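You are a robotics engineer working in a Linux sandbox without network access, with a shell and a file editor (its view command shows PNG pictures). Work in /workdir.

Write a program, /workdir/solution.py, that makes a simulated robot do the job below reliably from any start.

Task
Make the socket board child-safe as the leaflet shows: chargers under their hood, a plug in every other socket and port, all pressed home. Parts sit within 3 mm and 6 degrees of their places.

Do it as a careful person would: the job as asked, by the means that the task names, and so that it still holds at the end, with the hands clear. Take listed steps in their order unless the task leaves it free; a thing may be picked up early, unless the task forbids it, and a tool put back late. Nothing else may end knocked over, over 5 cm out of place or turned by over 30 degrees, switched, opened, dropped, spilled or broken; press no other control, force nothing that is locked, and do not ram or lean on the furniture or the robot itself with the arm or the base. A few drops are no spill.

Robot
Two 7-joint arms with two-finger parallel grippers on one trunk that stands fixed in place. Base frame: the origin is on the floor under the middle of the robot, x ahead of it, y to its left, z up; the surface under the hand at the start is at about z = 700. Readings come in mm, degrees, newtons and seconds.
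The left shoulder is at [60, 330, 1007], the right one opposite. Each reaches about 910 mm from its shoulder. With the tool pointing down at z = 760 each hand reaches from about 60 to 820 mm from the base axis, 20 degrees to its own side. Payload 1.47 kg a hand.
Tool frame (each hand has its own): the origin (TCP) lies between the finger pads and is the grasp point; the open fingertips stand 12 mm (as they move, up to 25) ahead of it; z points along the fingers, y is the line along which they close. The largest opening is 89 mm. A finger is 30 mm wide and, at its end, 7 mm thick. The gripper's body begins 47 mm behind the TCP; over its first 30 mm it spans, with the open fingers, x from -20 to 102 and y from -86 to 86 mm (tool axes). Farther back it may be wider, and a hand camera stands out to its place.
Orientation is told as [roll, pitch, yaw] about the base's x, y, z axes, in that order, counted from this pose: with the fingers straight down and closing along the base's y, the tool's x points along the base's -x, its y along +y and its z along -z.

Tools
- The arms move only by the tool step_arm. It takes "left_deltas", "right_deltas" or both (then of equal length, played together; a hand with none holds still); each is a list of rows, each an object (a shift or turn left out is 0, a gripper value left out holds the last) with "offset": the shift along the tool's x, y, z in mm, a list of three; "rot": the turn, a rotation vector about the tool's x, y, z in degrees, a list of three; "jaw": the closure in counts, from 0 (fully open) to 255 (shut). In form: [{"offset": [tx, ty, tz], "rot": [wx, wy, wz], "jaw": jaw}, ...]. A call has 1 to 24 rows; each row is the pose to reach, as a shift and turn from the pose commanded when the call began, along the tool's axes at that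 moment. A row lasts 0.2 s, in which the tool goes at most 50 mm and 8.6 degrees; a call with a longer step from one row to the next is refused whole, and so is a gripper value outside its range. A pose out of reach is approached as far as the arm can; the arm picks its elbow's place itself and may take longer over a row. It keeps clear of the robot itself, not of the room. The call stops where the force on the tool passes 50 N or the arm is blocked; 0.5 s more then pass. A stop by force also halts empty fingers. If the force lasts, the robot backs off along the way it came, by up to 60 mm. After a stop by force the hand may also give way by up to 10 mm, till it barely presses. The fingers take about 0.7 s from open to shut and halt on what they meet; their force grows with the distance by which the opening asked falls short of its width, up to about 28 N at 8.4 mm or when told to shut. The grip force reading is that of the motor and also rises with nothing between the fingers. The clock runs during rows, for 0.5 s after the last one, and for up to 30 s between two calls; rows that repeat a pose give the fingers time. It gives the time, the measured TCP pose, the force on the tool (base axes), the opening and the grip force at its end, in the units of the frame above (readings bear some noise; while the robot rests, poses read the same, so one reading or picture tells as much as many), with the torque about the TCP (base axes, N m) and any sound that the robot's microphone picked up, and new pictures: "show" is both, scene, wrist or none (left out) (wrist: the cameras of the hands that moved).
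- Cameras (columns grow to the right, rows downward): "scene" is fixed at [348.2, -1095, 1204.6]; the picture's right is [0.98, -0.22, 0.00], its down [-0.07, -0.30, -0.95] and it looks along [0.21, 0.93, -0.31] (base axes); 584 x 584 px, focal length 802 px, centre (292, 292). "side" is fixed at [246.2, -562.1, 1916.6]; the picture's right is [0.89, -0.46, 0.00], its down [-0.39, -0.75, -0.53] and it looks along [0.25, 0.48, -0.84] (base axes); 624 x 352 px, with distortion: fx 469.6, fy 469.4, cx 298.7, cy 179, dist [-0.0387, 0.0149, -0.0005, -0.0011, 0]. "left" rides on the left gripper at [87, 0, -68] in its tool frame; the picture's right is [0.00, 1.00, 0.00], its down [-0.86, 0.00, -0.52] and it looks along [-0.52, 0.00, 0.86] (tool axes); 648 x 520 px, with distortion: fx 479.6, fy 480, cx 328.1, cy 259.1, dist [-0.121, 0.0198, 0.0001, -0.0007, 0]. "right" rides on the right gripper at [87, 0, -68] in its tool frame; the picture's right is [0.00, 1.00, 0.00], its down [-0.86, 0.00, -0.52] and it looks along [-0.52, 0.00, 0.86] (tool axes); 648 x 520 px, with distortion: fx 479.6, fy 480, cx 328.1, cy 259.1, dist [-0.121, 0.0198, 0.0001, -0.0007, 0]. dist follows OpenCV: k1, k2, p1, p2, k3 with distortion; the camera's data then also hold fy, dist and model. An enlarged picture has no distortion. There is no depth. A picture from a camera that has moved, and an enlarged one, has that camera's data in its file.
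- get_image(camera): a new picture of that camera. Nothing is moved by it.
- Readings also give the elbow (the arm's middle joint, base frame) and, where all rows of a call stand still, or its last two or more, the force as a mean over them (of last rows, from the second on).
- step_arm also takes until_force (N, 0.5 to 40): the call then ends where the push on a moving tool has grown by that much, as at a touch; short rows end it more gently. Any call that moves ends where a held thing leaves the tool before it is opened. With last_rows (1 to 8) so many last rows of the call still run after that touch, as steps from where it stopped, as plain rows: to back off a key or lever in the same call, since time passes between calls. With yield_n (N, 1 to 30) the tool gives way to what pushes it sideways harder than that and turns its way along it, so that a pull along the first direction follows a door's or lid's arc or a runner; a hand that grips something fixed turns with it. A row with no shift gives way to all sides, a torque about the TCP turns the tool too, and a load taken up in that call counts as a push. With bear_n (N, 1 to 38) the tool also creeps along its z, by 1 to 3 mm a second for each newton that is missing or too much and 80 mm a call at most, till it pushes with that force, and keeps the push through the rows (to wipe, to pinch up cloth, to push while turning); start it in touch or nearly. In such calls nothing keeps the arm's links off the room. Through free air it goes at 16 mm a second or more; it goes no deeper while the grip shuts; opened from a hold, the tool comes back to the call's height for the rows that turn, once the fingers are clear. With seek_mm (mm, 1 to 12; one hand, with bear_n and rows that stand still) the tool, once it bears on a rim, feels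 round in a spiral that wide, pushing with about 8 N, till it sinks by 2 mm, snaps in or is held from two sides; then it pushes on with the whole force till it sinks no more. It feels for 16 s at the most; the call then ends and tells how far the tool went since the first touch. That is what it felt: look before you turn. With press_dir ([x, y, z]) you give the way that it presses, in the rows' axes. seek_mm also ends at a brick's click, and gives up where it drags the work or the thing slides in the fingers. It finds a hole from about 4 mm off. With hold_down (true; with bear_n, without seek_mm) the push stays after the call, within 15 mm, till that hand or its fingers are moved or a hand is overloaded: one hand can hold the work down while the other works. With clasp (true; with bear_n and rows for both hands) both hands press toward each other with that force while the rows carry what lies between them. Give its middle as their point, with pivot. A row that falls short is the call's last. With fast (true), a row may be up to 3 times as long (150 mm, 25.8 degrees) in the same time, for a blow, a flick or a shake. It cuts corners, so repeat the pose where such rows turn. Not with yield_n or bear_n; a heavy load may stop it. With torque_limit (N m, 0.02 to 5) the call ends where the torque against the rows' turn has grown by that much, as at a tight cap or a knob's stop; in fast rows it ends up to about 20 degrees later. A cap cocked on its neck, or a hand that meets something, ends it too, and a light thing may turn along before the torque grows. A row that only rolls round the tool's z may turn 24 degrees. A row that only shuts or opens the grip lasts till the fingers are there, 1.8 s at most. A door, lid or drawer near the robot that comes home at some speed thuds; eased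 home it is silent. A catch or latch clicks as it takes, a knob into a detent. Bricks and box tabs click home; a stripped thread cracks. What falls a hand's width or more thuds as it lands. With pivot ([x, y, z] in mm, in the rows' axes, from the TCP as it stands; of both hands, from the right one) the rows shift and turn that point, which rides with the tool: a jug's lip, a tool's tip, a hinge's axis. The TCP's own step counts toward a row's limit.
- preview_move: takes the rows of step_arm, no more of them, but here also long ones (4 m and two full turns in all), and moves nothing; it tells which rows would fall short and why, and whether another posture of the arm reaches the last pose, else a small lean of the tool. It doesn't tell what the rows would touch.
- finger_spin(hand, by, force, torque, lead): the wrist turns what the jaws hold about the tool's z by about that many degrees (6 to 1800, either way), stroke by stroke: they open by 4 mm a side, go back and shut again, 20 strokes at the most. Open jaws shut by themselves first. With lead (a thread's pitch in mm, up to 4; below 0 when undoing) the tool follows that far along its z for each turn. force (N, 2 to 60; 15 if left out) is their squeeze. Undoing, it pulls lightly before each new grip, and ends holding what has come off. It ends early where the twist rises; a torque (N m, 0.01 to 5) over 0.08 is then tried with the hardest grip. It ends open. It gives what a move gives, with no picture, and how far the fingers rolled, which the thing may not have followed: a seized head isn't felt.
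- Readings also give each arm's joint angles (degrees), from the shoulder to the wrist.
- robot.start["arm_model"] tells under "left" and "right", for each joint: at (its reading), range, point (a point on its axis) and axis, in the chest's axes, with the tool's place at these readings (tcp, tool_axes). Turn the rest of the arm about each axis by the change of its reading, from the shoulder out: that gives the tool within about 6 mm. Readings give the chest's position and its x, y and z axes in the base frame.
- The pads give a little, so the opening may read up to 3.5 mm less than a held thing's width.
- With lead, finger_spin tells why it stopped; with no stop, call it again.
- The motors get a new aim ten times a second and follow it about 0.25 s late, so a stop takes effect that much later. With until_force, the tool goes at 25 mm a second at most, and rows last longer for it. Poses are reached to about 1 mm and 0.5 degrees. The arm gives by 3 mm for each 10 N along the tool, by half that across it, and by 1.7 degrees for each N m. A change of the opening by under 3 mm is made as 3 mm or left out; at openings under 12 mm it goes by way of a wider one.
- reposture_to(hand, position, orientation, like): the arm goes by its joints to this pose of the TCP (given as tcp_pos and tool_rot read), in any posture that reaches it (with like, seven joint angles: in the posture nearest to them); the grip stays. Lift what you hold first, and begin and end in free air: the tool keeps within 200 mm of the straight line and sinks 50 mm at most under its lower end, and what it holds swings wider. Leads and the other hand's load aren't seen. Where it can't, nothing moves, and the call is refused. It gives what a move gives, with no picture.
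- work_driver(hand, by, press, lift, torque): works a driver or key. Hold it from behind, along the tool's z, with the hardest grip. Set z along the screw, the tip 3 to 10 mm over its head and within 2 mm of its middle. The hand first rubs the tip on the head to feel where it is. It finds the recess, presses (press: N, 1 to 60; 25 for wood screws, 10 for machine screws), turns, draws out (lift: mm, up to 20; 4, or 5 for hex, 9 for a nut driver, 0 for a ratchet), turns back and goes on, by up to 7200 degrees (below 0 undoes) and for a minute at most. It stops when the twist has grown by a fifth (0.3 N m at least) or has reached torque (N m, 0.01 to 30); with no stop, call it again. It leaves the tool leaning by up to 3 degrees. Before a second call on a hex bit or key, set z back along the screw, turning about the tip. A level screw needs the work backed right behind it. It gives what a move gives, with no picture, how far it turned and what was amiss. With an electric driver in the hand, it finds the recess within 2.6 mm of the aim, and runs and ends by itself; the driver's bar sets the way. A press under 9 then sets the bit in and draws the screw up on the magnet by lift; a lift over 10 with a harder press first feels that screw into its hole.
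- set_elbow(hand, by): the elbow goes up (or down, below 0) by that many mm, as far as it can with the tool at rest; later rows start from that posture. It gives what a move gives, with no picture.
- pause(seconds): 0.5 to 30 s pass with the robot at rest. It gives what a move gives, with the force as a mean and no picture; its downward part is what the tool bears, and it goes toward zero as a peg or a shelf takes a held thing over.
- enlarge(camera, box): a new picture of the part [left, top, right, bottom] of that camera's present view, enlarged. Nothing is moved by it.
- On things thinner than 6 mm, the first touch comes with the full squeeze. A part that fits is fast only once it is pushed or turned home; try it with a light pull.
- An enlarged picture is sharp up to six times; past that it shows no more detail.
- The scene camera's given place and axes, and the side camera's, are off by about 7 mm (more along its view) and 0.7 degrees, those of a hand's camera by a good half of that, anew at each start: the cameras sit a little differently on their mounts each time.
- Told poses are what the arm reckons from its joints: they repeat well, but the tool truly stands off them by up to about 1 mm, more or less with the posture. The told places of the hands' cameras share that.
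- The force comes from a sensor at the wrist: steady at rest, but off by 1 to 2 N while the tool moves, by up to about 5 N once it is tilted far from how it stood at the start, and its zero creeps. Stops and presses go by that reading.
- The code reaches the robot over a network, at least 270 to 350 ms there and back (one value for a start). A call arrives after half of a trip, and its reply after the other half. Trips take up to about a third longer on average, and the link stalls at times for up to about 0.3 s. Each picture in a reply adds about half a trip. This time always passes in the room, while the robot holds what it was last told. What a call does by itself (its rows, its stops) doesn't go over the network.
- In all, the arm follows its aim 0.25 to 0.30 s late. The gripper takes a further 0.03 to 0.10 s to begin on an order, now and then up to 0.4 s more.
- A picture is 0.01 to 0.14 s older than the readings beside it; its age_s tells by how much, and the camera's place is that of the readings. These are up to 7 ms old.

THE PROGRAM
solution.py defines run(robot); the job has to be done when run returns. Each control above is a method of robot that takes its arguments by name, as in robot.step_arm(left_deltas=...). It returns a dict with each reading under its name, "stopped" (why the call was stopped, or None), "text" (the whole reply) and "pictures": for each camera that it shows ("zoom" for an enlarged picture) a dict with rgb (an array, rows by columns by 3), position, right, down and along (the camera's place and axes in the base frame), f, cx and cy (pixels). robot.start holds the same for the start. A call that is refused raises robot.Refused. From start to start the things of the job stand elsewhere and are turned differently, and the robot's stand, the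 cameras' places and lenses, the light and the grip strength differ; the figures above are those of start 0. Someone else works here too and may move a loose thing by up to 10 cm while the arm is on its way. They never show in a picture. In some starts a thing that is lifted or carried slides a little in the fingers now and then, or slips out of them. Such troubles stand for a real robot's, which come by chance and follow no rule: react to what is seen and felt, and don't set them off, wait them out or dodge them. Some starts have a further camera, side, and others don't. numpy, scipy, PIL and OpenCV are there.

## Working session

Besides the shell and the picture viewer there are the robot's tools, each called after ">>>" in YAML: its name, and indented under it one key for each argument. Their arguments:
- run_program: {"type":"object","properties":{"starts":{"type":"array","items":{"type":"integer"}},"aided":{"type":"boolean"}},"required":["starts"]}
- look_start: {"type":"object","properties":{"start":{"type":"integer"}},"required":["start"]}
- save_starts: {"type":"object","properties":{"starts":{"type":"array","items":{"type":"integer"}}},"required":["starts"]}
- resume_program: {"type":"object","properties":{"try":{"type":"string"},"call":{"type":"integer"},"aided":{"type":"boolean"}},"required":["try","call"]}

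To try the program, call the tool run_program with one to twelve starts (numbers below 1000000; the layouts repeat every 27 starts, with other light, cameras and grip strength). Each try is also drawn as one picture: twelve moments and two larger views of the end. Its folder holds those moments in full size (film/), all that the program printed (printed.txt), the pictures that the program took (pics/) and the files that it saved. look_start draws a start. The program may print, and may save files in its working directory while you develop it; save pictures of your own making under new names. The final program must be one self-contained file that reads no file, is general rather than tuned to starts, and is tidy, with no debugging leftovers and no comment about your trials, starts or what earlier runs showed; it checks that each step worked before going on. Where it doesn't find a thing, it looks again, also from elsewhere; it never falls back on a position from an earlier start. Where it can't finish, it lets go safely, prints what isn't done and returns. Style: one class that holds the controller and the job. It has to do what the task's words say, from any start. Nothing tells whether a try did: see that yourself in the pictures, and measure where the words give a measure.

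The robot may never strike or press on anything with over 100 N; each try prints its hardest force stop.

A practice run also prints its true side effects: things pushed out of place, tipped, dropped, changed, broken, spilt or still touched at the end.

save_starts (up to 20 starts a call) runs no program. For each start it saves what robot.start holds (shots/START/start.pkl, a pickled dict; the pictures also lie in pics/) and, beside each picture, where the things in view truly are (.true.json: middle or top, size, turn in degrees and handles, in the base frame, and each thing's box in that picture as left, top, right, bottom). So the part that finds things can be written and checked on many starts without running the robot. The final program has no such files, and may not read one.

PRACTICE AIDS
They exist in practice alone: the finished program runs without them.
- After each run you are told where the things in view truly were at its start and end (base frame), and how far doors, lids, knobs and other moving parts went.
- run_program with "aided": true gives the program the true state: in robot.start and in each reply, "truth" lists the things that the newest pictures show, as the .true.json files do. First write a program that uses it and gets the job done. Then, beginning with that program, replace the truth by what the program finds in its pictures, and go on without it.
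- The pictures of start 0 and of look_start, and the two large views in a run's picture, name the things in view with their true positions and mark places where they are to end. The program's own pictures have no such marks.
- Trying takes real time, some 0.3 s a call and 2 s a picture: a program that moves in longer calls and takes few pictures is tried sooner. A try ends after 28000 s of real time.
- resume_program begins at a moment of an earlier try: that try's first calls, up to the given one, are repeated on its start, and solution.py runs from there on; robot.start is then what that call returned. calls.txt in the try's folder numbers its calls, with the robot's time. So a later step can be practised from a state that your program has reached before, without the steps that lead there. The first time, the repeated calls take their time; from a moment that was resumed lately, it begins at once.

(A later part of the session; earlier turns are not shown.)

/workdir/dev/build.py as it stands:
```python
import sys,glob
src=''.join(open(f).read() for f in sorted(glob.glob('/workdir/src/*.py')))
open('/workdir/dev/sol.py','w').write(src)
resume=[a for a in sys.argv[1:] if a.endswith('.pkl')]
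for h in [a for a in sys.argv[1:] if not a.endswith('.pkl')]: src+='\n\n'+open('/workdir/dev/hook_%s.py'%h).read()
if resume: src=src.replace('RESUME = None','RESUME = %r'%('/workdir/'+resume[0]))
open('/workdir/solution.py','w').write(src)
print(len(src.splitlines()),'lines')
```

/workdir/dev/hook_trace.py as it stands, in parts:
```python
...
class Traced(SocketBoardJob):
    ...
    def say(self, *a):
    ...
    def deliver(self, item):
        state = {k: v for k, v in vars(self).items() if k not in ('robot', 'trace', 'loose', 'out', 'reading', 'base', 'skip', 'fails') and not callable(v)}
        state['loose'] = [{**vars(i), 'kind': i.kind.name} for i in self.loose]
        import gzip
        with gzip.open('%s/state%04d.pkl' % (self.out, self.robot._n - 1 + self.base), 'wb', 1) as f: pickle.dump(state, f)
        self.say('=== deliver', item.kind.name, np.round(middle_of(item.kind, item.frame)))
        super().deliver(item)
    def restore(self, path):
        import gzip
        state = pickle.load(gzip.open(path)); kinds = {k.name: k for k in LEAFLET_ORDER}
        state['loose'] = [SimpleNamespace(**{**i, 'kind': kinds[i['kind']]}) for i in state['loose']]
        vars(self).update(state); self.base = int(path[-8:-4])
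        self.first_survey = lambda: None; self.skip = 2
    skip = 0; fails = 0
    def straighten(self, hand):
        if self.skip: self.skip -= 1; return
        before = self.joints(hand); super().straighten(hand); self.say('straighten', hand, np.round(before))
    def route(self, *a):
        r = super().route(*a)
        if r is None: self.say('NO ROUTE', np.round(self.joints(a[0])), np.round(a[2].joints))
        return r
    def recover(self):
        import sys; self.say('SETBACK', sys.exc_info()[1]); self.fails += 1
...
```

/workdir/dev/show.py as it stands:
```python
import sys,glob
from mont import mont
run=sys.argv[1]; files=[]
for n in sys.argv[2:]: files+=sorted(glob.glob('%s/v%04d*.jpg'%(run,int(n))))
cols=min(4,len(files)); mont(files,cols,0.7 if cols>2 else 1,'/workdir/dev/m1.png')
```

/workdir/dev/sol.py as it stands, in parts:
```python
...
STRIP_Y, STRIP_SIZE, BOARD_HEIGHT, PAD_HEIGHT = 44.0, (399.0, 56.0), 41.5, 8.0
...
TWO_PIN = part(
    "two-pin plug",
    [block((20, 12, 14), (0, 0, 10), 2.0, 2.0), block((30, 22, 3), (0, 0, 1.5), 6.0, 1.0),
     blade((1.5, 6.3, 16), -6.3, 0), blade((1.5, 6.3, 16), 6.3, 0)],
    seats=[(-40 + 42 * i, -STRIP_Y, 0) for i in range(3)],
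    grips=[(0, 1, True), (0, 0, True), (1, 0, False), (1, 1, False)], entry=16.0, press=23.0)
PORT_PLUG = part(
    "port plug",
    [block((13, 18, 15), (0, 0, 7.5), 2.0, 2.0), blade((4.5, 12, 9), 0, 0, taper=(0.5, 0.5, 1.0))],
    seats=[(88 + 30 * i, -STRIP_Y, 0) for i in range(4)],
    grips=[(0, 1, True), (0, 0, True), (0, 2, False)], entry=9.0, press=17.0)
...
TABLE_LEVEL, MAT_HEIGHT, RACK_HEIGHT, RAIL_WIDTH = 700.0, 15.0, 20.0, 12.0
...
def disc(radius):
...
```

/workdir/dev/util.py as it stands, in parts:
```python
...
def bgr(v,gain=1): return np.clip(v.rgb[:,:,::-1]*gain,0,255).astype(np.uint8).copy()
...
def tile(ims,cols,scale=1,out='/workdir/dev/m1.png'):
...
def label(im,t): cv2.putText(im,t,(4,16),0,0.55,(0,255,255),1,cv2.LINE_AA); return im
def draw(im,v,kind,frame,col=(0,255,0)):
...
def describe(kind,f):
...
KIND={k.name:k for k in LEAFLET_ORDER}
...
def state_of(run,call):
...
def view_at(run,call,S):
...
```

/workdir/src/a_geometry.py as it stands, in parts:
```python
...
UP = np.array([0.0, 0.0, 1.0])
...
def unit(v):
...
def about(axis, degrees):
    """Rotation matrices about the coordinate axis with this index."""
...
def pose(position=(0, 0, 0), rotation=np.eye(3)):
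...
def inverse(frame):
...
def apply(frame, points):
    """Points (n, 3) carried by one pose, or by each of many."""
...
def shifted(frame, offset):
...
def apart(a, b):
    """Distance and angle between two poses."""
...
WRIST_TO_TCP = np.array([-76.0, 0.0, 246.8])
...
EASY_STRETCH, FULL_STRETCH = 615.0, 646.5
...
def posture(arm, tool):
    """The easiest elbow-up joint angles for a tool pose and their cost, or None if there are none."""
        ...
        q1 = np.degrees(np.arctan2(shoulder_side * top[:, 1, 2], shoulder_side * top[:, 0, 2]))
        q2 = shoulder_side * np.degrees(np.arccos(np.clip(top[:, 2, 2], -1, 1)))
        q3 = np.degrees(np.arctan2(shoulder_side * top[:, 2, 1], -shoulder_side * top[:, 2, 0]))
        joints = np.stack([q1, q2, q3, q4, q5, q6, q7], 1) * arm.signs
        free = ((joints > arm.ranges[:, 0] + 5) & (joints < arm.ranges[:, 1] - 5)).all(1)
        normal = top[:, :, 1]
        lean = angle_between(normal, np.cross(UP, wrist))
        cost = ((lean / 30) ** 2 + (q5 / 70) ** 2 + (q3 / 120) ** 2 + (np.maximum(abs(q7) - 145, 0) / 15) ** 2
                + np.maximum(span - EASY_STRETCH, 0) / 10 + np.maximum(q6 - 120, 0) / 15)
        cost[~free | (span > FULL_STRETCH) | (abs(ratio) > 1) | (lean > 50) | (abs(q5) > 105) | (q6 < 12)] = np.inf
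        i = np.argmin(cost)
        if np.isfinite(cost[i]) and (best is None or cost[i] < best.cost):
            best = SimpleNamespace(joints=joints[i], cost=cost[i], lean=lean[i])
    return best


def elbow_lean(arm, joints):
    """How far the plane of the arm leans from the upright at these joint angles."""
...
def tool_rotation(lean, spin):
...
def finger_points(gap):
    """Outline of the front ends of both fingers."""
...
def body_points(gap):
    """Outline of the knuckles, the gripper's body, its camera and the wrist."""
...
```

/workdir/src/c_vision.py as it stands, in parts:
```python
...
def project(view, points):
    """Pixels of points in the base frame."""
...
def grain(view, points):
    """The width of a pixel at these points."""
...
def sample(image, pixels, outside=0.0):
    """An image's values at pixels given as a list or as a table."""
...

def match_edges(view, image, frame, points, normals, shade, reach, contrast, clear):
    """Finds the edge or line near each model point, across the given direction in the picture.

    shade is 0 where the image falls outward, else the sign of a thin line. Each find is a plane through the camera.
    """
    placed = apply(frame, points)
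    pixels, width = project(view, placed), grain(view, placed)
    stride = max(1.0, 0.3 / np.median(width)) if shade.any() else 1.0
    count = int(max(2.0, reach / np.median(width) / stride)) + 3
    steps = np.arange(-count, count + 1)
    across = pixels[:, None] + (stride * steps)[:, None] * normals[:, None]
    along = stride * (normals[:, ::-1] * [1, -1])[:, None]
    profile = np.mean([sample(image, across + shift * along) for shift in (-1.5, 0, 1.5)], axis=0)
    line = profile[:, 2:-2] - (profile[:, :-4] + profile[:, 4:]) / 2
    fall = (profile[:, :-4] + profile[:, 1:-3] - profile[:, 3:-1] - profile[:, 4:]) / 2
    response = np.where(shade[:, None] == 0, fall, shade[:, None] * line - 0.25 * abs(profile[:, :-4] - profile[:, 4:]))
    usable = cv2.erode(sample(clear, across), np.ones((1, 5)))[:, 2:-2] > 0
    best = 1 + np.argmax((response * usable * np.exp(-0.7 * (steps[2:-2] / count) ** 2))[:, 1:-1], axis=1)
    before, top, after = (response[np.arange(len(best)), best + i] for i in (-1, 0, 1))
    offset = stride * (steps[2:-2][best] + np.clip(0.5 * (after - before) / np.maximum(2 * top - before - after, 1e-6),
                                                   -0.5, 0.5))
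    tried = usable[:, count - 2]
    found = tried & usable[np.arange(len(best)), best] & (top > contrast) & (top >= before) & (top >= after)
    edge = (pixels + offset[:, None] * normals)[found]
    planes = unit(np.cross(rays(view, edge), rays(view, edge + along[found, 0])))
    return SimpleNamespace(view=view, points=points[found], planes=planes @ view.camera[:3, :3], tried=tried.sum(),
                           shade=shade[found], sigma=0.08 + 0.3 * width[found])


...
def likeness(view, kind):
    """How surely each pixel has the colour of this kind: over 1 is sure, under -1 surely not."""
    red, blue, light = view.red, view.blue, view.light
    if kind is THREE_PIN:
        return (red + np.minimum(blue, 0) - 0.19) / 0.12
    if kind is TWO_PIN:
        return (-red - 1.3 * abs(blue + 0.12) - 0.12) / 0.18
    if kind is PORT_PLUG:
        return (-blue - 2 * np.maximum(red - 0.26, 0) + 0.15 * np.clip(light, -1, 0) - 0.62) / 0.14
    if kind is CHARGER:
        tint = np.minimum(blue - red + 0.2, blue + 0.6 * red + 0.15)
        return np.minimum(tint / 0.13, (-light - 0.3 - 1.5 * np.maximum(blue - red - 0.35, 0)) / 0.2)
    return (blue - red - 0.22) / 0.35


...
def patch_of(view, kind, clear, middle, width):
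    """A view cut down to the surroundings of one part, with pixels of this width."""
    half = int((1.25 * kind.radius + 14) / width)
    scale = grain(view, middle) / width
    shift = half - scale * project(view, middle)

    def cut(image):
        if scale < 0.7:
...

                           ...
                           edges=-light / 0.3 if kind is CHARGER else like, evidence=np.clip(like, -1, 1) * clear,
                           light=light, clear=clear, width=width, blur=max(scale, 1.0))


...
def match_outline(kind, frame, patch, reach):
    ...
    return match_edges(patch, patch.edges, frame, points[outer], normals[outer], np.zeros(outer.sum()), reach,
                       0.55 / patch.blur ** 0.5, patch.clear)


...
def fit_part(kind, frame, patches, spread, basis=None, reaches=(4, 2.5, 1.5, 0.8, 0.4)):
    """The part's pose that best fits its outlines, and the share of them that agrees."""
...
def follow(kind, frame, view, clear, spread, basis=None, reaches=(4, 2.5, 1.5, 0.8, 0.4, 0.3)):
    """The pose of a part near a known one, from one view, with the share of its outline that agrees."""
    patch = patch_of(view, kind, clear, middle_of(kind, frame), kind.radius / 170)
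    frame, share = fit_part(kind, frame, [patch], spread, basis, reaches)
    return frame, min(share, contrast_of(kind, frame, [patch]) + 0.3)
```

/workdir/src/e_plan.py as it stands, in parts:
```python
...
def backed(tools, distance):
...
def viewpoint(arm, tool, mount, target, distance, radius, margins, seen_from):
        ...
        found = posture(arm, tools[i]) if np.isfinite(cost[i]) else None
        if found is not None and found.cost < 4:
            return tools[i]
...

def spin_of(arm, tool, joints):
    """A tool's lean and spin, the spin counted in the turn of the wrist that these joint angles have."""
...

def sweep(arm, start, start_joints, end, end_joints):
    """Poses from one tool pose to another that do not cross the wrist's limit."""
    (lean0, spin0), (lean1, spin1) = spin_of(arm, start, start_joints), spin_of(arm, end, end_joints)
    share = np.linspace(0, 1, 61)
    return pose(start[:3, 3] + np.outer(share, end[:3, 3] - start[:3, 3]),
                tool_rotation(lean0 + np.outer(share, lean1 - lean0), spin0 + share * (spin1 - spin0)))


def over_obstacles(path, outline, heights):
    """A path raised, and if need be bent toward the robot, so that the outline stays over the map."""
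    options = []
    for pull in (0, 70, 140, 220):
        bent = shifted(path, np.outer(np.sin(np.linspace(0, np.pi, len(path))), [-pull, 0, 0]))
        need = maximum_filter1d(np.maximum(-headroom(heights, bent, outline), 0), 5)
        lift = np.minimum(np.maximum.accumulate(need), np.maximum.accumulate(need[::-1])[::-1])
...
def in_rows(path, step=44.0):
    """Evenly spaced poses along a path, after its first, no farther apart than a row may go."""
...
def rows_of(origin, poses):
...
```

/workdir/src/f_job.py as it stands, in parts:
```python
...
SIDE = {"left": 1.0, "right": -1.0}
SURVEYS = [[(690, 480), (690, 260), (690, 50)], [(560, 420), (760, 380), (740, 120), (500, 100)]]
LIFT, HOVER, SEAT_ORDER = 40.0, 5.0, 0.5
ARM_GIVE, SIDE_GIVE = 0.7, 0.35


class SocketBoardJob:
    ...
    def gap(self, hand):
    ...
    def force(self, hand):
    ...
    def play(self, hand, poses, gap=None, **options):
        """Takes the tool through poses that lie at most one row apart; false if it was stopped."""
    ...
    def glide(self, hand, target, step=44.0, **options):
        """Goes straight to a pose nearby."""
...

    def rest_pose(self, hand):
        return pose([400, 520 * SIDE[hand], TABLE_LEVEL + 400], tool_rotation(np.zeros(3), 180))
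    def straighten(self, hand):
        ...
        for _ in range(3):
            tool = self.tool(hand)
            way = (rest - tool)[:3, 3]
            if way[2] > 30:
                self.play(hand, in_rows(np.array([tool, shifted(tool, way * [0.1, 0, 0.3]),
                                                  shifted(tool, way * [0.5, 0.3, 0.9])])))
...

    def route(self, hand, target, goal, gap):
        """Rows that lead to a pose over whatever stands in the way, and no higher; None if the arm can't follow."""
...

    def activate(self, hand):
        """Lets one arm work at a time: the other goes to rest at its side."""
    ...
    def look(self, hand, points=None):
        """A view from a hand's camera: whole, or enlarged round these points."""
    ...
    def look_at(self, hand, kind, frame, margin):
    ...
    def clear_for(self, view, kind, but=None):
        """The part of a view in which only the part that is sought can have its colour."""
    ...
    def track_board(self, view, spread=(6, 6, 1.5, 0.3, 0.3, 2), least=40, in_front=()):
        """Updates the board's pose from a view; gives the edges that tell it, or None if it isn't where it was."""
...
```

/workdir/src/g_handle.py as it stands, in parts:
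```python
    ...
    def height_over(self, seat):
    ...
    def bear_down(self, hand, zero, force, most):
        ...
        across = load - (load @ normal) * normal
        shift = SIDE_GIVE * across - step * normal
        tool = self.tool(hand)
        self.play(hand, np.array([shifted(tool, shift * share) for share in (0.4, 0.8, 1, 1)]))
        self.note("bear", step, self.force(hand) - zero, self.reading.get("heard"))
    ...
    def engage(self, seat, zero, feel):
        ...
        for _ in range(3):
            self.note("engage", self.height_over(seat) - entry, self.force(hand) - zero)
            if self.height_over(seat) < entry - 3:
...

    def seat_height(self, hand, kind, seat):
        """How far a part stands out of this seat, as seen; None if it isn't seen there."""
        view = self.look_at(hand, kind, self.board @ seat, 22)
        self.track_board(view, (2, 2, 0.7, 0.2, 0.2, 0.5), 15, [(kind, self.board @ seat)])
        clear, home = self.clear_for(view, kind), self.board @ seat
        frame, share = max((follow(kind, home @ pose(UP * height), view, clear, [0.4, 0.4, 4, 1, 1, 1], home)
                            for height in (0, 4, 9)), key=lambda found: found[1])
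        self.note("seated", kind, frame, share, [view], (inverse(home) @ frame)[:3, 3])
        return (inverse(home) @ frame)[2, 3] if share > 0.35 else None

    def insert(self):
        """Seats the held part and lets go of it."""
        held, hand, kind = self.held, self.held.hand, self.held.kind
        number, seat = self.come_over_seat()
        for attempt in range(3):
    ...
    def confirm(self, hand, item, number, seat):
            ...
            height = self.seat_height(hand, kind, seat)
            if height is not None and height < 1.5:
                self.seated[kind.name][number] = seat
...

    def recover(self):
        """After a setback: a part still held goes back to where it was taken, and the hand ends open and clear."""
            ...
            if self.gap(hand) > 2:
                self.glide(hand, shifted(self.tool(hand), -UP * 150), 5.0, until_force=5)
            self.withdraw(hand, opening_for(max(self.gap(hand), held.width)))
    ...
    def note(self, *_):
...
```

```bash
cd /workdir && cat > dev/ed.py <<'E'
def sub(f,a,b):
    f='/workdir/'+f; s=open(f).read(); assert s.count(a)==1,(f,s.count(a),a); open(f,'w').write(s.replace(a,b))
def span(f,a,b,new):
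    f='/workdir/'+f; s=open(f).read(); i=s.index(a); j=s.index(b,i+1) if b else len(s); open(f,'w').write(s[:i]+new+s[j:])
E
cd dev && python - <<'E'
from ed import *
span('src/e_plan.py','def sweep(','def over_obstacles','''def sweep(arm, start, start_joints, end, end_joints):
    """Poses from one tool pose to another, in an arc round the shoulder and not across the wrist's limit."""
    ends = []
    for tool, joints in ((start, start_joints), (end, end_joints)):
        x, y, z = backed(tool, WRIST_TO_TCP[2])[:3, 3] - arm.shoulder
        lean, spin = spin_of(arm, tool, joints)
        ends.append([np.hypot(x, y), np.arctan2(y, x), z, spin, *lean])
    steps = np.linspace(*ends, 61)
    radius, heading, z, spin = steps.T[:4]
    flange = arm.shoulder + np.column_stack([radius * np.cos(heading), radius * np.sin(heading), z])
    return backed(pose(flange, tool_rotation(steps[:, 4:], spin)), -WRIST_TO_TCP[2])


''')
sub('src/a_geometry.py','''+ np.maximum(span - EASY_STRETCH, 0) / 10 + np.maximum(q6 - 120, 0) / 15)''',
'''+ np.maximum(span - EASY_STRETCH, 0) / 10 + np.maximum(q6 - 120, 0) / 15)''')
sub('src/e_plan.py','''        if found is not None and found.cost < 4:''','''        if found is not None and found.cost < 4 and found.joints[1] > 5:''')
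span('src/f_job.py','    def rest_pose(self','    def activate(self','''    def route(self, hand, target, goal, gap=None):
        """Poses, a row apart, that lead to a target over whatever stands in the way, and no higher."""
        widest = float(np.ceil(max(self.gap(hand), gap or 0)))
        outline = [finger_points(widest), body_points(widest)]
        if self.held is not None:
            outline.append(apply(self.held.frame, self.held.kind.points[::4]))
        heights = cv2.dilate(np.maximum(self.heights(), self.level + BOARD_HEIGHT + 8), disc(22)) + 16
        start = self.tool(hand)
        path = over_obstacles(sweep(self.arms[hand], start, self.joints(hand), target, goal.joints),
                              np.vstack(outline), heights)
        legs = [np.array([start, path[0]]), path, np.array([path[-1], target])]
        return np.concatenate([in_rows(leg) for leg in legs if len(leg) > 2 or apart(*leg)[0] > 1])

    def follow_route(self, hand, poses, gap):
        """Plays a route, each stretch after a preview; false if the arm could not follow it."""
        for stage in np.array_split(poses, len(poses) // 22 + 1):
            preview = self.robot.preview_move(**{f"{hand}_deltas": rows_of(self.tool(hand), stage)})
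            if "every row is in reach" not in preview["text"]:
                return False
            if not self.play(hand, stage, gap):
                raise RuntimeError(f"the move was stopped: {self.reading['stopped']}")
        distance, angle = apart(self.tool(hand), poses[-1])
        return distance < 5 and angle < 2.5

    def straighten(self, hand):
        """Brings an arm to rest at its side, where it is easily put into a plain posture."""
        rest = pose(REST * [1, SIDE[hand], 1], tool_rotation(np.zeros(3), 180))
        plain = posture(self.arms[hand], rest)
        for _ in range(3):
            self.play(hand, self.route(hand, rest, plain))
            if abs(self.joints(hand) - plain.joints).max() > 60:
                self.reading = self.robot.set_elbow(hand=hand, by=300)
            if abs(self.joints(hand) - plain.joints).max() < 25:
                return
            try:
                self.reading = self.robot.reposture_to(hand=hand, position=rest[:3, 3].tolist(), orientation=[0, 0, 180],
                                                       like=plain.joints.tolist())
                return
            except self.robot.Refused:
                self.glide(hand, shifted(self.tool(hand), -UP * 40))
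        raise RuntimeError("the arm finds no way to its rest")

    def travel(self, hand, target, gap=None):
        """Goes to a pose anywhere over the table, by way of the rest if the arm is or would get twisted."""
        self.activate(hand)
        arm = self.arms[hand]
        goal = posture(arm, target)
        if goal is None:
            raise RuntimeError("the pose is out of reach")
        twisted = abs(self.joints(hand)[1]) > 25 and abs(self.joints(hand)[2]) > 95
        if twisted or not self.follow_route(hand, self.route(hand, target, goal, gap), gap):
            self.straighten(hand)
            if not self.follow_route(hand, self.route(hand, target, goal, gap), gap):
                raise RuntimeError("the arm does not get to the pose")
        if elbow_lean(arm, self.joints(hand)) > goal.lean + 22:
            self.reading = self.robot.set_elbow(hand=hand, by=150)

''')
sub('src/f_job.py','''LIFT, HOVER, SEAT_ORDER = 40.0, 5.0, 0.5
ARM_GIVE, SIDE_GIVE = 0.7, 0.35
''','''REST = np.array([505.0, 585.0, TABLE_LEVEL + 400])
LIFT, HOVER, SEAT_ORDER = 40.0, 5.0, 0.5
ARM_GIVE, SIDE_GIVE, OUTWARD_GIVE = 0.7, 0.35, 0.3
''')
sub('src/g_handle.py','''        shift = SIDE_GIVE * across - step * normal
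        tool = self.tool(hand)
''','''        tool = self.tool(hand)
        outward = unit((tool[:3, 3] - self.arms[hand].shoulder) * [1, 1, 0])
        shift = SIDE_GIVE * across - step * (normal + OUTWARD_GIVE * outward)
''')
sub('src/g_handle.py','''self.note("engage", self.height_over(seat) - entry, self.force(hand) - zero)''',
'''self.note("engage", (inverse(self.board @ seat) @ self.tool(hand) @ self.held.frame)[:3, 3] - UP * entry, self.force(hand) - zero)''')
span('src/g_handle.py','    def seat_height(','    def insert(','''    def seat_height(self, hand, kind, seat):
        """How far a part stands out of this seat, as seen; None if it isn't seen there."""
        if self.track_board(self.look(hand), (3, 3, 1, 0.2, 0.2, 1), 40, [(kind, self.board @ seat)]) is None:
            return None
        view = self.look_at(hand, kind, self.board @ seat, 22)
        self.track_board(view, (0.4, 0.4, 0.2, 0.05, 0.05, 0.1), 15, [(kind, self.board @ seat)])
        clear, home = self.clear_for(view, kind), self.board @ seat
        body = SimpleNamespace(**{**vars(kind), "coloured": [piece for piece in kind.pieces if not piece.pin]})
        frame, share = max((follow(body, home @ pose(UP * height), view, clear, [0.4, 0.4, 4, 1, 1, 1], home)
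                            for height in (0, 4, 9)), key=lambda found: found[1])
        self.note("seated", kind, frame, share, [view], (inverse(home) @ frame)[:3, 3])
        return (inverse(home) @ frame)[2, 3] if share > 0.35 else None

''')
sub('src/g_handle.py','height is not None and height < 1.5:','height is not None and height < 2.0:')
sub('src/g_handle.py','''self.glide(hand, shifted(self.tool(hand), -UP * 150), 5.0, until_force=5)''','''drop = self.tool(hand)[2, 3] - self.level + MAT_HEIGHT
                self.glide(hand, shifted(self.tool(hand), -UP * drop), 5.0, until_force=5)''')
# kinds are told by name, so that a variant of a kind is treated alike
s=open('/workdir/src/c_vision.py').read()
import re
for k in ('THREE_PIN','TWO_PIN','PORT_PLUG','CHARGER','HOOD'): s=s.replace('kind is %s'%k,'kind.name == %s.name'%k)
open('/workdir/src/c_vision.py','w').write(s)
span('dev/hook_trace.py','    def route(self','    def recover(self','''    def follow_route(self, hand, poses, gap):
        r = super().follow_route(hand, poses, gap)
        if not r: self.say('NO ROUTE', np.round(self.joints(hand)), np.round(posture(self.arms[hand], poses[-1]).joints))
        return r
''')
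E
cd .. && python dev/build.py log trace && cd dev && python - <<'E'
from util import *
S=state_of('../runs/016_start11',100)
print(posture(S.arms['left'],pose([505,585,1100],tool_rotation(np.zeros(3),180))))
print(posture(S.arms['right'],pose([505,-585,1100],tool_rotation(np.zeros(3),180))))
ims=[]
for c in (511,605,522,578,407,503,601,563):
    v=view_at('../runs/016_start11',c,state_of('../runs/016_start11',c))
    k=TWO_PIN if c==407 else PORT_PLUG
    ims+=[bgr(v),np.uint8(np.clip(likeness(v,k),-2,2)*63+128)]
tile(ims,6,0.45)
E
```

```text
1914 lines
namespace(joints=array([-27.85,   7.5 ,  -2.15,  86.05,   0.28,  86.45, -30.  ]), cost=np.float64(0.0004792056214458309), lean=np.float64(0.35612792241345803))
namespace(joints=array([-28.06,   7.52,  -1.94,  86.02,   0.25,  86.46, -30.  ]), cost=np.float64(0.0003900498272203572), lean=np.float64(0.3218655168908503))
```

View /workdir/dev/m1.png

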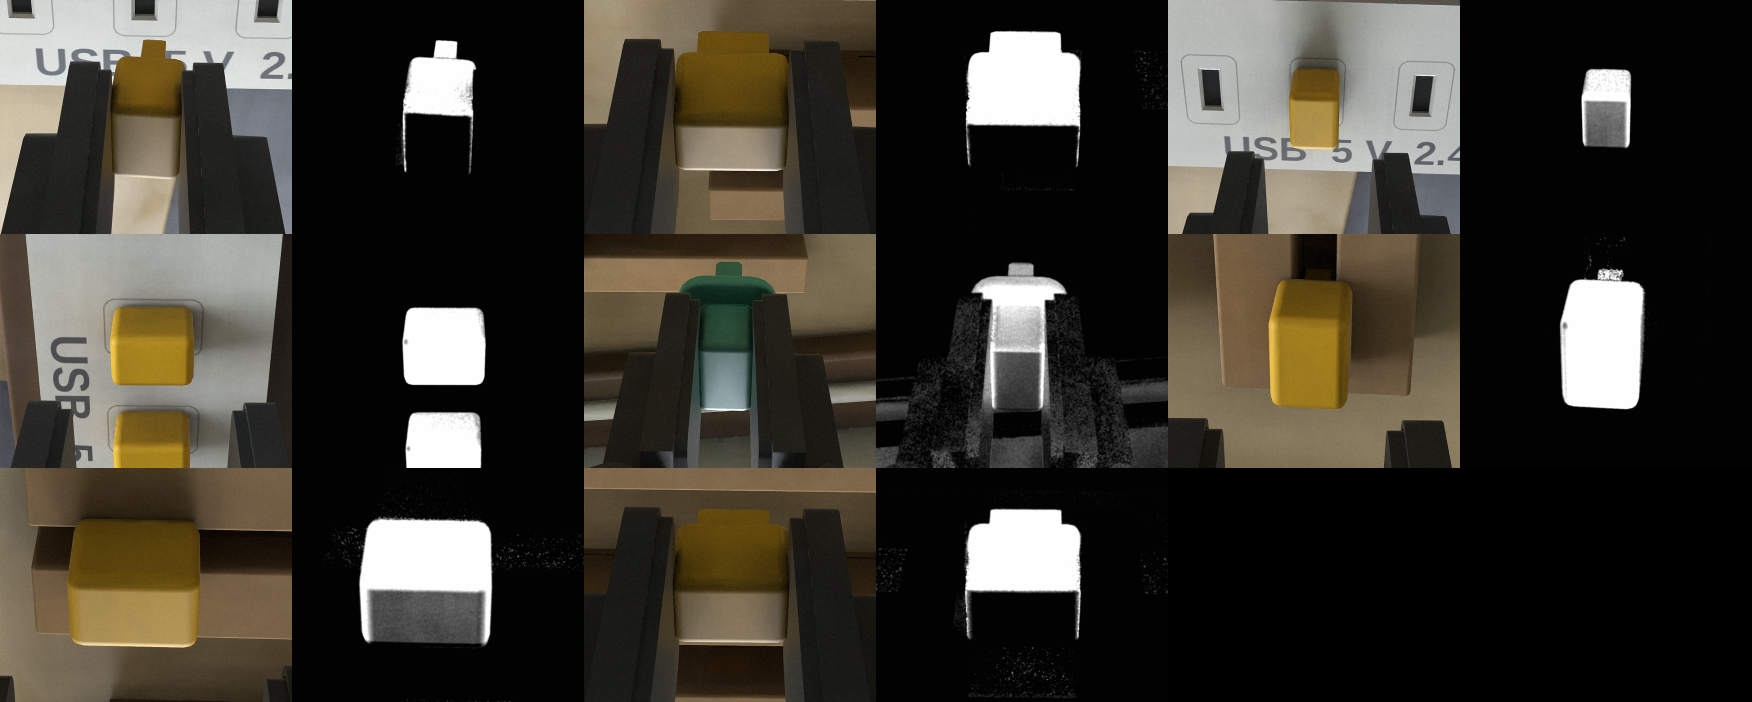

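```bash
cd /workdir/dev && python - <<'E'
from ed import *
span('src/c_vision.py','def match_edges(','    usable = cv2.erode','''def match_edges(view, image, frame, points, normals, shade, reach, contrast, clear, backup=None):
    """Finds the edge or line near each model point, across the given direction in the picture.

    shade is 0 where the image falls outward, else the sign of a thin line; a step either way in the backup image
    counts as a weak fall. Each find is a plane through the camera.
    """
    placed = apply(frame, points)
    pixels, width = project(view, placed), grain(view, placed)
    stride = max(1.0, 0.3 / np.median(width)) if shade.any() else 1.0
    count = int(max(2.0, reach / np.median(width) / stride)) + 3
    steps = np.arange(-count, count + 1)
    across = pixels[:, None] + (stride * steps)[:, None] * normals[:, None]
    along = stride * (normals[:, ::-1] * [1, -1])[:, None]

    def filtered(image):
        profile = np.mean([sample(image, across + shift * along) for shift in (-1.5, 0, 1.5)], axis=0)
        line = profile[:, 2:-2] - (profile[:, :-4] + profile[:, 4:]) / 2
        fall = (profile[:, :-4] + profile[:, 1:-3] - profile[:, 3:-1] - profile[:, 4:]) / 2
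        return np.where(shade[:, None] == 0, fall, shade[:, None] * line - 0.25 * abs(profile[:, :-4] - profile[:, 4:]))

    response = filtered(image)
    if backup is not None:
        response = np.maximum(response, 1.6 * contrast * np.tanh(abs(filtered(backup)) / 0.16))
''')
sub('src/c_vision.py','''light=light, clear=clear, width=width, blur=max(scale, 1.0))''','''light=light, backup=None, clear=clear, width=width, blur=max(scale, 1.0))''')
sub('src/c_vision.py','''0.55 / patch.blur ** 0.5, patch.clear)''','''0.55 / patch.blur ** 0.5, patch.clear, patch.backup)''')
sub('src/c_vision.py','''    frame, share = fit_part(kind, frame, [patch], spread, basis, reaches)
''','''    patch.backup = patch.light
    frame, share = fit_part(kind, frame, [patch], spread, basis, reaches)
''')
E
cd .. && python dev/build.py log trace && cd dev && cat > t12.py <<'E'
# refit 'in hand' and 'seated' notes of a run with the present code, from the logged result as a start
from util import *
import re
run=sys.argv[1]; ims=[]
for l in open(run+'/trace.txt'):
    m=re.match(r'\[(\d+) \d+\] (in hand|seated|before the grasp) (.*?) (\[.*?\]) tilt (\S+) yaw (\S+) share (\S+)',l)
    if not m or int(m[1]) not in map(int,sys.argv[2:]): continue
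    c=int(m[1]); S=state_of(run,c); v=view_at(run,c,S); k=KIND[m[3]]
    f0=placed(k,about(2,float(m[6])),np.array(eval(m[4])))
    if c==605: f0=placed(k,about(2,90),np.array([677.5,-319.5,782.5]))
    if m[2]=='seated': k=SimpleNamespace(**{**vars(k),"coloured":[p for p in k.pieces if not p.pin]})
    f,s=follow(k,f0,v,v.clear,[3,3,3,3,3,3])
    print(c,m[2],m[4],m[5],m[7],'->',describe(k,f),'%.2f'%s)
    im=bgr(v); draw(im,v,k,f); ims.append(label(im,'%d %.2f'%(c,s)))
tile(ims,4,0.7)
E
python t12.py ../runs/016_start11 511 605 522 578 407 503 601 563 646 535 414 69
```

```text
1922 lines
69 in hand [626.3, 144.7, 777.7] 1 0.97 -> [626.3 144.8 777.7] tilt 0 yaw -5 0.98
407 in hand [549.6, -244.4, 782.9] 1 0.68 -> [ 549.8 -244.4  782.8] tilt 1 yaw 90 0.85
414 in hand [670.4, -11.7, 784.2] 0 0.93 -> [670.4 -11.6 784.2] tilt 0 yaw -173 1.00
503 before the grasp [540.9, -319.2, 742.6] 3 0.78 -> [ 541.  -319.4  742.7] tilt 1 yaw 90 0.90
511 in hand [508.9, -31.6, 796.3] 0 0.40 -> [508.7 -30.5 795. ] tilt 2 yaw 6 0.81
522 seated [509.6, -31.9, 762.5] 0 0.49 -> [509.6 -30.1 759.3] tilt 2 yaw 8 0.85
535 in hand [586.0, -319.4, 782.2] 1 0.97 -> [ 586.  -319.4  782.2] tilt 1 yaw 91 0.97
563 in hand [633.0, -321.1, 783.5] 2 0.61 -> [ 633.1 -321.1  783.5] tilt 2 yaw 91 0.91
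578 seated [537.4, -31.4, 765.6] 1 0.49 -> [534.7 -31.4 761.8] tilt 1 yaw -172 0.98
601 before the grasp [679.2, -319.3, 742.3] 5 0.49 -> [ 679.1 -319.6  742.3] tilt 0 yaw 90 0.77
605 in hand [677.9, -322.9, 778.6] 37 0.80 -> [ 678.  -320.3  782.3] tilt 1 yaw 90 0.96
646 seated [476.4, -40.0, 768.7] 1 0.45 -> [472.2 -41.1 762.5] tilt 1 yaw -172 0.98
```

View /workdir/dev/m1.png

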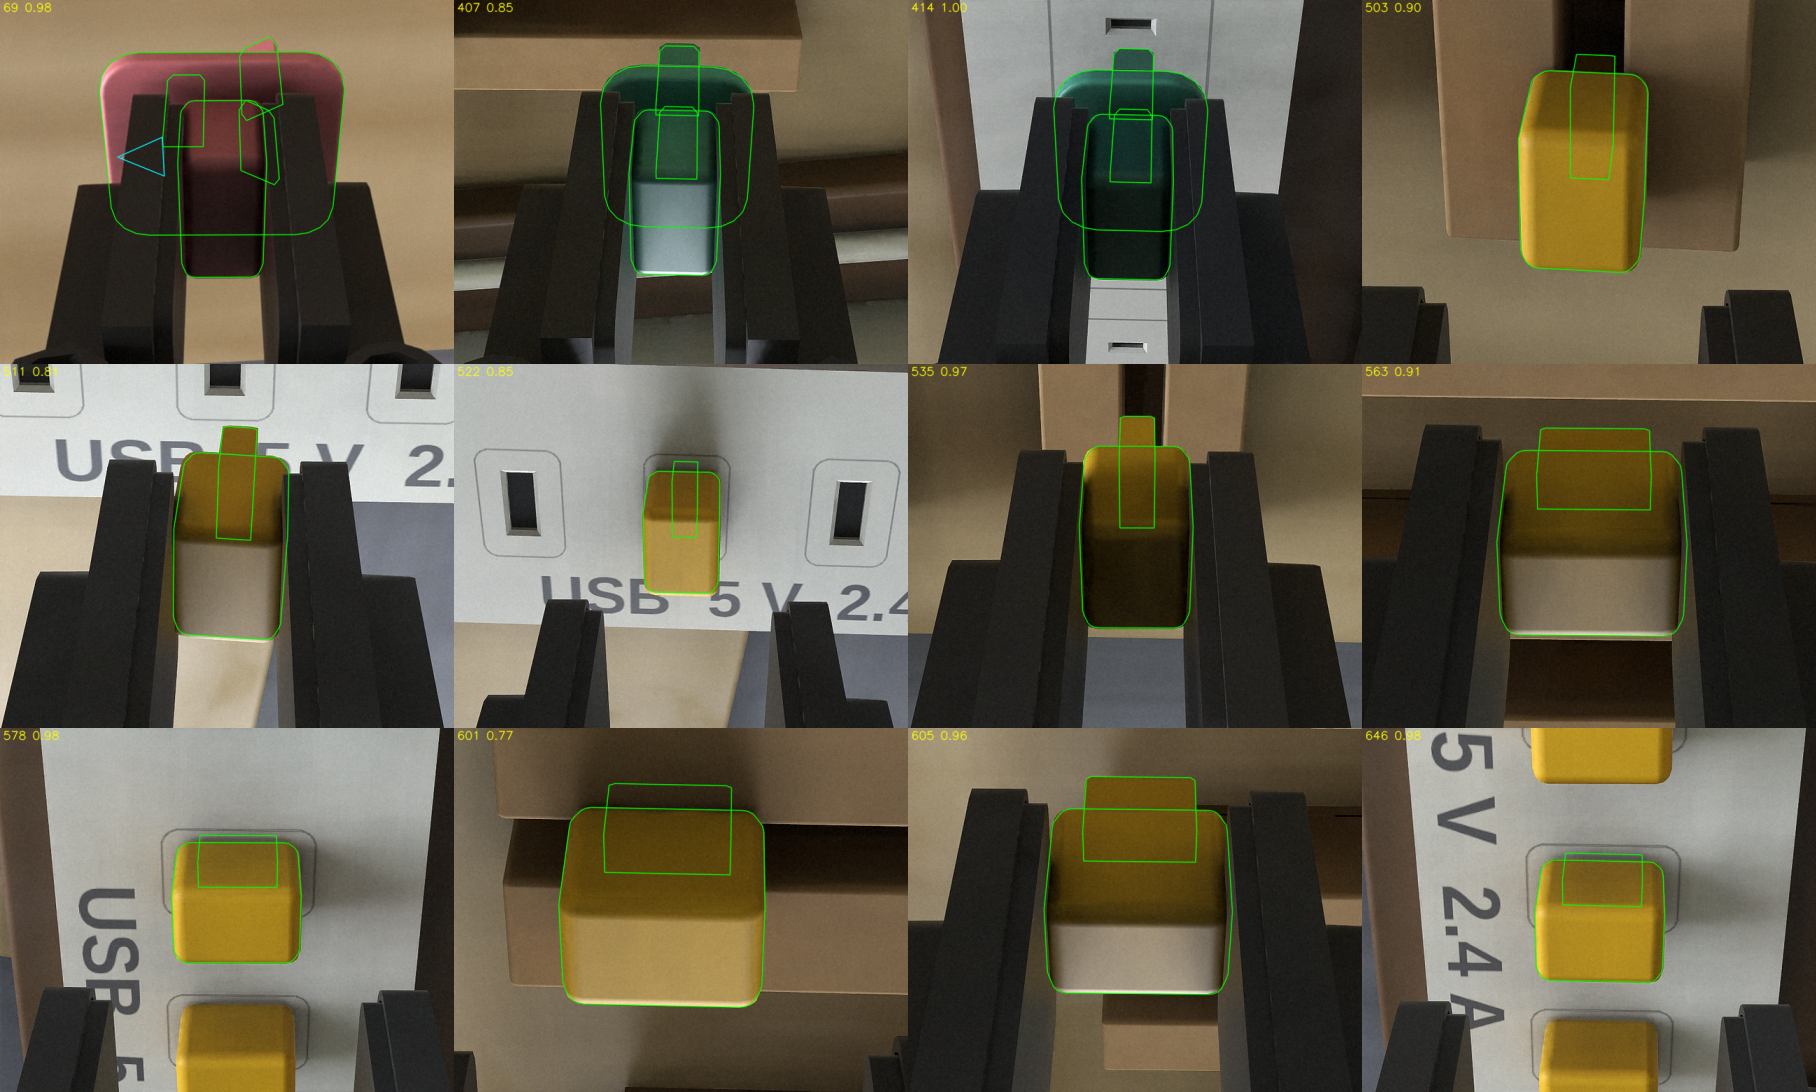

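```bash
cd /workdir/dev && python - <<'E'
from ed import *
sub('dev/hook_trace.py',"        state['loose'] = [{**vars(i)","        state['at_kind'] = item.kind.name\n        state['loose'] = [{**vars(i)")
sub('dev/hook_trace.py',"    skip = 0; fails = 0\n","""    skip = 0; fails = 0; at_kind = None
    def fill(self, kind):
        if self.at_kind in (None, kind.name): self.at_kind = None; super().fill(kind)
""")
E
cd .. && python dev/build.py log trace && cat > dev/tr.sh <<'E'
#!/bin/bash
# tr.sh RUN FROM TO [all]: the trace between two calls
f=$(ls -d /workdir/runs/$1*)/trace.txt
awk -F'[][ ]' -v a=${2:-0} -v b=${3:-99999} '$2>=a && $2<=b' $f | if [ -z "$4" ]; then grep -v "bear\|\] board [0-9]\|engage\|line up"; else cat; fi | cut -c1-${W:-170}
E
cat > dev/sm.py <<'E'
# one line per delivered part
import sys,re,glob
for run in sys.argv[1:]:
  for d in sorted(glob.glob('/workdir/runs/%s*'%run)):
    print('#',d.split('/')[-1]); cur=None; out=[]
    for l in open(d+'/trace.txt'):
        m=re.match(r'\[(\d+) (\d+)\] (.*)',l.strip())
        if not m: continue
        c,t,x=m.groups(); g=lambda p:re.search(p,x)[1]
        if x.startswith('==='): out.append('\n%s %s'%(c,x[12:17].strip()))
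        elif x.startswith('listed'):
            n=re.findall(r"\('(\w)(\w)",x); out.append('L%s'%''.join(str(sum(a+b==k for a,b in n)) for k in('th','tw','po','ch','ho')))
        elif x.startswith('inspect'): out.append('i%s/t%s'%(g(r'share (\S+)')[-3:],g(r'tilt (\S+)')))
        elif x.startswith('plan None'): out.append('NOPLAN')
        elif x.startswith('plan'): out.append('%s:w%s,p%s%s>%s'%(x[5].upper(),g(r' w (\d+)'),g(r'pitch (\S+)'),'' if g(r'skew (\S+)')=='0' else ',sk'+g(r'skew (\S+)'),g(r'seat (\S+)')[0]))
        elif x.startswith('before'):
            if float(g(r'share (\S+)'))<0.7: out.append('b'+g(r'share (\S+)'))
        elif x.startswith('in hand'):
            mv,rt=[eval(a) for a in re.findall(r'\[[^\]]*\]',x)[1:3]]; s=float(g(r'share (\S+)'))
            if s<0.7 or max(map(abs,mv))>2.5 or max(map(abs,rt))>3: out.append('h%s(%.0f,%.0f|%.0f)@%s'%(g(r'share (\S+)')[-3:],mv[0],mv[2],rt[1],c))
        elif x.startswith('seated'): out.append('S%.1f/%s'%(eval(re.findall(r'\[[^\]]*\]',x)[1])[2],g(r'share (\S+)')[-3:]))
        elif x.startswith('bear'):
            if x.endswith('snap'): out.append('snap')
        elif x.startswith('STOP'):
            if 'sank' in x or 'felt' in x: out.append('seek')
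            elif 'as was asked' not in x: out.append('STOP@%s(%s)'%(c,x[28:70]))
        elif x.startswith('SETBACK'): out.append('!!@%s %s!!'%(c,x[8:]))
        elif x.startswith('NO ROUTE'): out.append('NOROUTE@'+c)
        elif x.startswith('HEARD'): out.append(x+'@'+c)
        elif x.startswith('board lost'): out.append('bl')
        elif x.startswith('final'): out.append(x)
    print(' '.join(out))
E
chmod +x dev/tr.sh; python dev/sm.py 016
```

```text
1925 lines
# 016_start11
NOROUTE@20 NOROUTE@46 L63431 
54 three i.89/t1 L:w12,p0>4 h.95(0,3|1)@77 snap S0.6/.96 
89 three NOROUTE@90 i.73/t131 L:w36,p135>N i.94/t131 L:w36,p90>N i.81/t61 R:w24,p8>2 !!@152 the arm finds no way to its rest!! HEARD thud@162 
163 three i.81/t51 L:w24,p15>3 NOROUTE@179 !!@186 the arm finds no way to its rest!! HEARD thud, thud@196 
197 three NOROUTE@203 i.85/t1 L:w12,p0>5 h.98(-0,3|-0)@219 seek snap S1.1/.95 
241 three i.80/t1 L:w24,p23>3 bl snap S0.7/.00 
272 three i.92/t1 L:w12,p30>2 snap S1.0/.99 L03431 L03431 L03431 L03431 
393 two-p i.86/t1 R:w12,p0>0 h.68(0,0|-1)@407 seek snap S0.8/.90 
433 two-p i.85/t1 R:w12,p0>1 h.99(-0,4|0)@453 snap S0.8/.92 
465 two-p i.90/t1 R:w12,p0>2 h.68(1,1|-1)@478 snap S0.8/.98 
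494 port i.75/t4 R:w13,p0>1 h.60(1,1|-1)@507 h.40(-0,0|0)@511 h.60(0,-0|-0)@514 snap S-0.3/.49 
522 port i.73/t1 R:w13,p0>3 h.64(-0,0|-0)@539 h.63(0,-0|-0)@542 bl snap S-0.3/.54 
550 port i.72/t1 R:w18,p0>0 b0.62 h.61(1,-1|-3)@563 bl snap S2.8/.49 S2.0/.48 S1.5/.48 
592 port i.80/t5 R:w18,p0>2 b0.49 h.80(6,4|-32)@605 !!@605 no free seat can be reached with the port plug held so!! 
611 port NOROUTE@618 i.70/t2 R:w18,p0>2 b0.60 h.58(0,-1|-2)@631 bl snap bl S6.3/.45 S9.8/.41 S3.4/.47 S3.1/.46 !!@680 the port plug is not seated!!
```

>>> run_program:
  starts: [11]

```text
start 11: the program ran to its end; ended at 1092 s after 665 calls; force stops 0; side effects: sb charger2 is still touched; picture: runs/017_start11/film.png
truly, at the start (base frame, mm): socket board middle [641.0, -74.0, 739.0], turned -173.0 degrees; wall charger middle [536.0, 405.0, 747.0], turned -90.0 degrees; wall charger middle [600.0, 405.0, 747.0], turned -90.0 degrees; wall charger middle [664.0, 405.0, 747.0], turned -90.0 degrees; three-pin safety plug middle [712.0, 498.0, 718.0], turned -10.0 degrees; three-pin safety plug middle [872.0, 307.0, 732.0], turned -173.0 degrees; three-pin safety plug middle [625.0, 145.0, 732.0], turned -5.0 degrees; three-pin safety plug middle [826.0, 422.0, 732.0], turned -72.0 degrees; three-pin safety plug middle [675.0, 543.0, 716.0], turned 145.0 degrees; three-pin safety plug middle [754.0, 374.0, 732.0], turned -53.0 degrees; two-pin safety plug middle [550.0, -245.0, 735.0], turned -90.0 degrees; two-pin safety plug middle [605.0, -245.0, 735.0], turned -90.0 degrees; two-pin safety plug middle [660.0, -245.0, 735.0], turned -90.0 degrees; port plug middle [541.0, -320.0, 738.0], turned -90.0 degrees; port plug middle [587.0, -320.0,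 738.0], turned -90.0 degrees; port plug middle [633.0, -320.0, 738.0], turned -90.0 degrees
truly, at the end (base frame, mm): socket board middle [638.0, -75.0, 739.0], turned -173.0 degrees; wall charger middle [722.0, -8.0, 777.0], turned 8.0 degrees; wall charger middle [599.0, 404.0, 747.0], turned -89.0 degrees; wall charger middle [663.0, 405.0, 787.0], turned -89.0 degrees; three-pin safety plug middle [634.0, -108.0, 756.0], turned -173.0 degrees; three-pin safety plug middle [746.0, -94.0, 757.0], turned -173.0 degrees; three-pin safety plug middle [801.0, -86.0, 757.0], turned -173.0 degrees; three-pin safety plug middle [690.0, -101.0, 757.0], turned -173.0 degrees; three-pin safety plug middle [579.0, -115.0, 756.0], turned -173.0 degrees; three-pin safety plug middle [523.0, -122.0, 755.0], turned -173.0 degrees; two-pin safety plug middle [671.0, -14.0, 757.0], turned 7.0 degrees; two-pin safety plug middle [629.0, -20.0, 756.0], turned 7.0 degrees; two-pin safety plug middle [587.0, -25.0, 756.0], turned 7.0 degrees; port plug middle [514.0, -35.0, 758.0], turned -172.0 degrees; port plug middle [454.0, -43.0, 758.0], turned 8.0 degrees; port plug middle [544.0, -31.0, 758.0], turned 7.0 degrees
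Setback: the three-pin plug has been moved.
Setback: the three-pin plug is not where it was.
Setback: no free seat can be reached with the charger held so.
Setback: no free seat can be reached with the charger held so.
aborted
time 1091.0 calls 666
```

```bash
cd /workdir && python dev/sm.py 017; grep -n "engage" runs/017_start11/trace.txt | awk '{print $1,$4,$5,$6,$9}' | tr '\n' '|' | cut -c1-1500
```

```text
# 017_start11
L63431 
52 three i.89/t1 L:w12,p0>4 b0.00 !!@62 the three-pin plug has been moved!! 
62 three i.75/t131 L:w36,p135>N i.91/t132 L:w36,p97>N i.92/t60 L:w24,p8>4 snap S0.6/.91 
130 three i.91/t51 L:w24,p15>3 snap S0.5/.95 
167 three i.96/t1 L:w12,p0>5 seek snap S0.9/.97 
212 three i.82/t0 L:w24,p23>2 h.98(-1,4|-3)@229 bl snap S1.0/.99 
244 three i.91/t1 L:w12,p38>1 bl snap S0.9/.00 
277 three i.00/t62 !!@286 the three-pin plug is not where it was!! L13431 
306 three i.95/t113 L:w36,p83>N i.86/t60 R:w12,p23>0 h.99(2,4|3)@347 bl snap S0.9/.99 
362 two-p i.83/t1 R:w12,p0>0 seek seek snap S0.8/.93 
418 two-p i.84/t1 R:w12,p0>1 h.99(0,3|0)@435 snap S0.8/.96 
450 two-p i.87/t1 R:w12,p0>2 snap S0.7/.95 
482 port i.78/t5 R:w13,p0>1 h.59(0,0|-2)@495 snap S-1.1/.71 
511 port i.75/t3 R:w13,p0>3 snap S-0.6/.96 
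540 port i.80/t2 R:w18,p0>0 bl snap S-0.9/.95 
569 port i.75/t5 R:w18,p0>2 bl snap S-0.6/.94 
598 charg i.65/t1 L:w34,p15>2 b0.63 snap S-1.1/.68 
632 charg i.61/t1 L:w34,p23>1 b0.56 h.61(3,-3|13)@646 !!@646 no free seat can be reached with the charger held so!! 
652 charg i.59/t1 L:w34,p23>1 b0.58 h.65(7,-5|8)@665 !!@665 no free seat can be reached with the charger held so!!
41:[119 [0.1, -0.8, -4.2] 1.6]|63:[155 [-0.2, 0.1, -0.7] 5.6]|65:[156 [-0.1, -0.7, -5.3] 3.6]|87:[192 [-1.3, 1.4, -0.2] 5.6]|89:[193 [-1.3, 1.4, -0.2] 9.1]|91:[194 [-1.3, 1.4, -0.2] 8.6]|100:[203 [-1.5, -1.0, -11.6] -0.1]|120:[233 [-1.4, -0.3, -4.2] 2.1]|142:[265 [-0.9, -0.1, -0.3] 2.0]|144:[266 [-1.4, -0.4, -4.2] 3.4]|180:[351 [-2.0, 0.2, -3.5] 0.6]|202:[383 [-1.2, -0.5, -0.5] 4.3]|204:[384 [-1.1, -0.5, -0.5] 8.3]|206:[385 [-1.2, -0.5, -0.5] 9.9]|215:[394 [-1.3, -0.5, -10.6] 1.4]|229:[408 [-1.4, -0.4, -10.9] 1.5]|250:[439 [-1.6, -0.2, -2.2] 2.6]|252:[440 [-1.7, -0.3, -4.6] 3.6]|273:[471 [-1.3, -0.1, -3.8] 1.3]|295:[503 [0.6, 1.1, -3.9] 2.2]|314:[532 [-0.2, -0.3, -2.7] 3.5]|316:[533 [-0.1, -0.1, -4.4] 5.0]|334:[561 [-0.4, -0.7, -3.2] 3.3]|353:[590 [-0.4, -0.0, -2.8] 3.6]|355:[591 [-0.1, -0.3, -3.9] 4.6]|374:[620 [0.7, 0.4, -1.1] 4.5]|376:[621 [-0.6, -1.5, -5.8] 1.3]|
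```

```bash
cd /workdir/dev && python show.py ../runs/017_start11 59 62 286 315 607 611 615 638 642 646 665 631; ls ../runs/017_start11/v0[0236]* | xargs -n1 basename | tr '\n' ' ' | cut -c1-1800
```

```text
v0059_inspect0.jpg v0059_inspect1.jpg v0062_beforethegrasp0.jpg v0068_inspect0.jpg v0068_inspect1.jpg v0071_beforethegrasp0.jpg v0075_inhand0.jpg v0086_inspect0.jpg v0086_inspect1.jpg v0089_beforethegrasp0.jpg v0093_inhand0.jpg v0201_inhand0.jpg v0212_seated0.jpg v0218_inspect0.jpg v0218_inspect1.jpg v0221_beforethegrasp0.jpg v0225_inhand0.jpg v0229_inhand0.jpg v0232_inhand0.jpg v0244_seated0.jpg v0250_inspect0.jpg v0250_inspect1.jpg v0253_beforethegrasp0.jpg v0257_inhand0.jpg v0261_inhand0.jpg v0264_inhand0.jpg v0277_seated0.jpg v0286_inspect0.jpg v0286_inspect1.jpg v0286_inspect2.jpg v0313_inspect0.jpg v0313_inspect1.jpg v0316_beforethegrasp0.jpg v0320_inhand0.jpg v0331_inspect0.jpg v0331_inspect1.jpg v0337_beforethegrasp0.jpg v0341_inhand0.jpg v0347_inhand0.jpg v0350_inhand0.jpg v0362_seated0.jpg v0368_inspect0.jpg v0368_inspect1.jpg v0371_beforethegrasp0.jpg v0375_inhand0.jpg v0379_inhand0.jpg v0382_inhand0.jpg v0389_inhand0.jpg v0392_inhand0.jpg v0605_inspect0.jpg v0605_inspect1.jpg v0608_beforethegrasp0.jpg v0612_inhand0.jpg v0616_inhand0.jpg v0619_inhand0.jpg v0632_seated0.jpg v0638_inspect0.jpg v0638_inspect1.jpg v0642_beforethegrasp0.jpg v0646_inhand0.jpg v0658_inspect0.jpg v0658_inspect1.jpg v0661_beforethegrasp0.jpg v0665_inhand0.jpg 
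```

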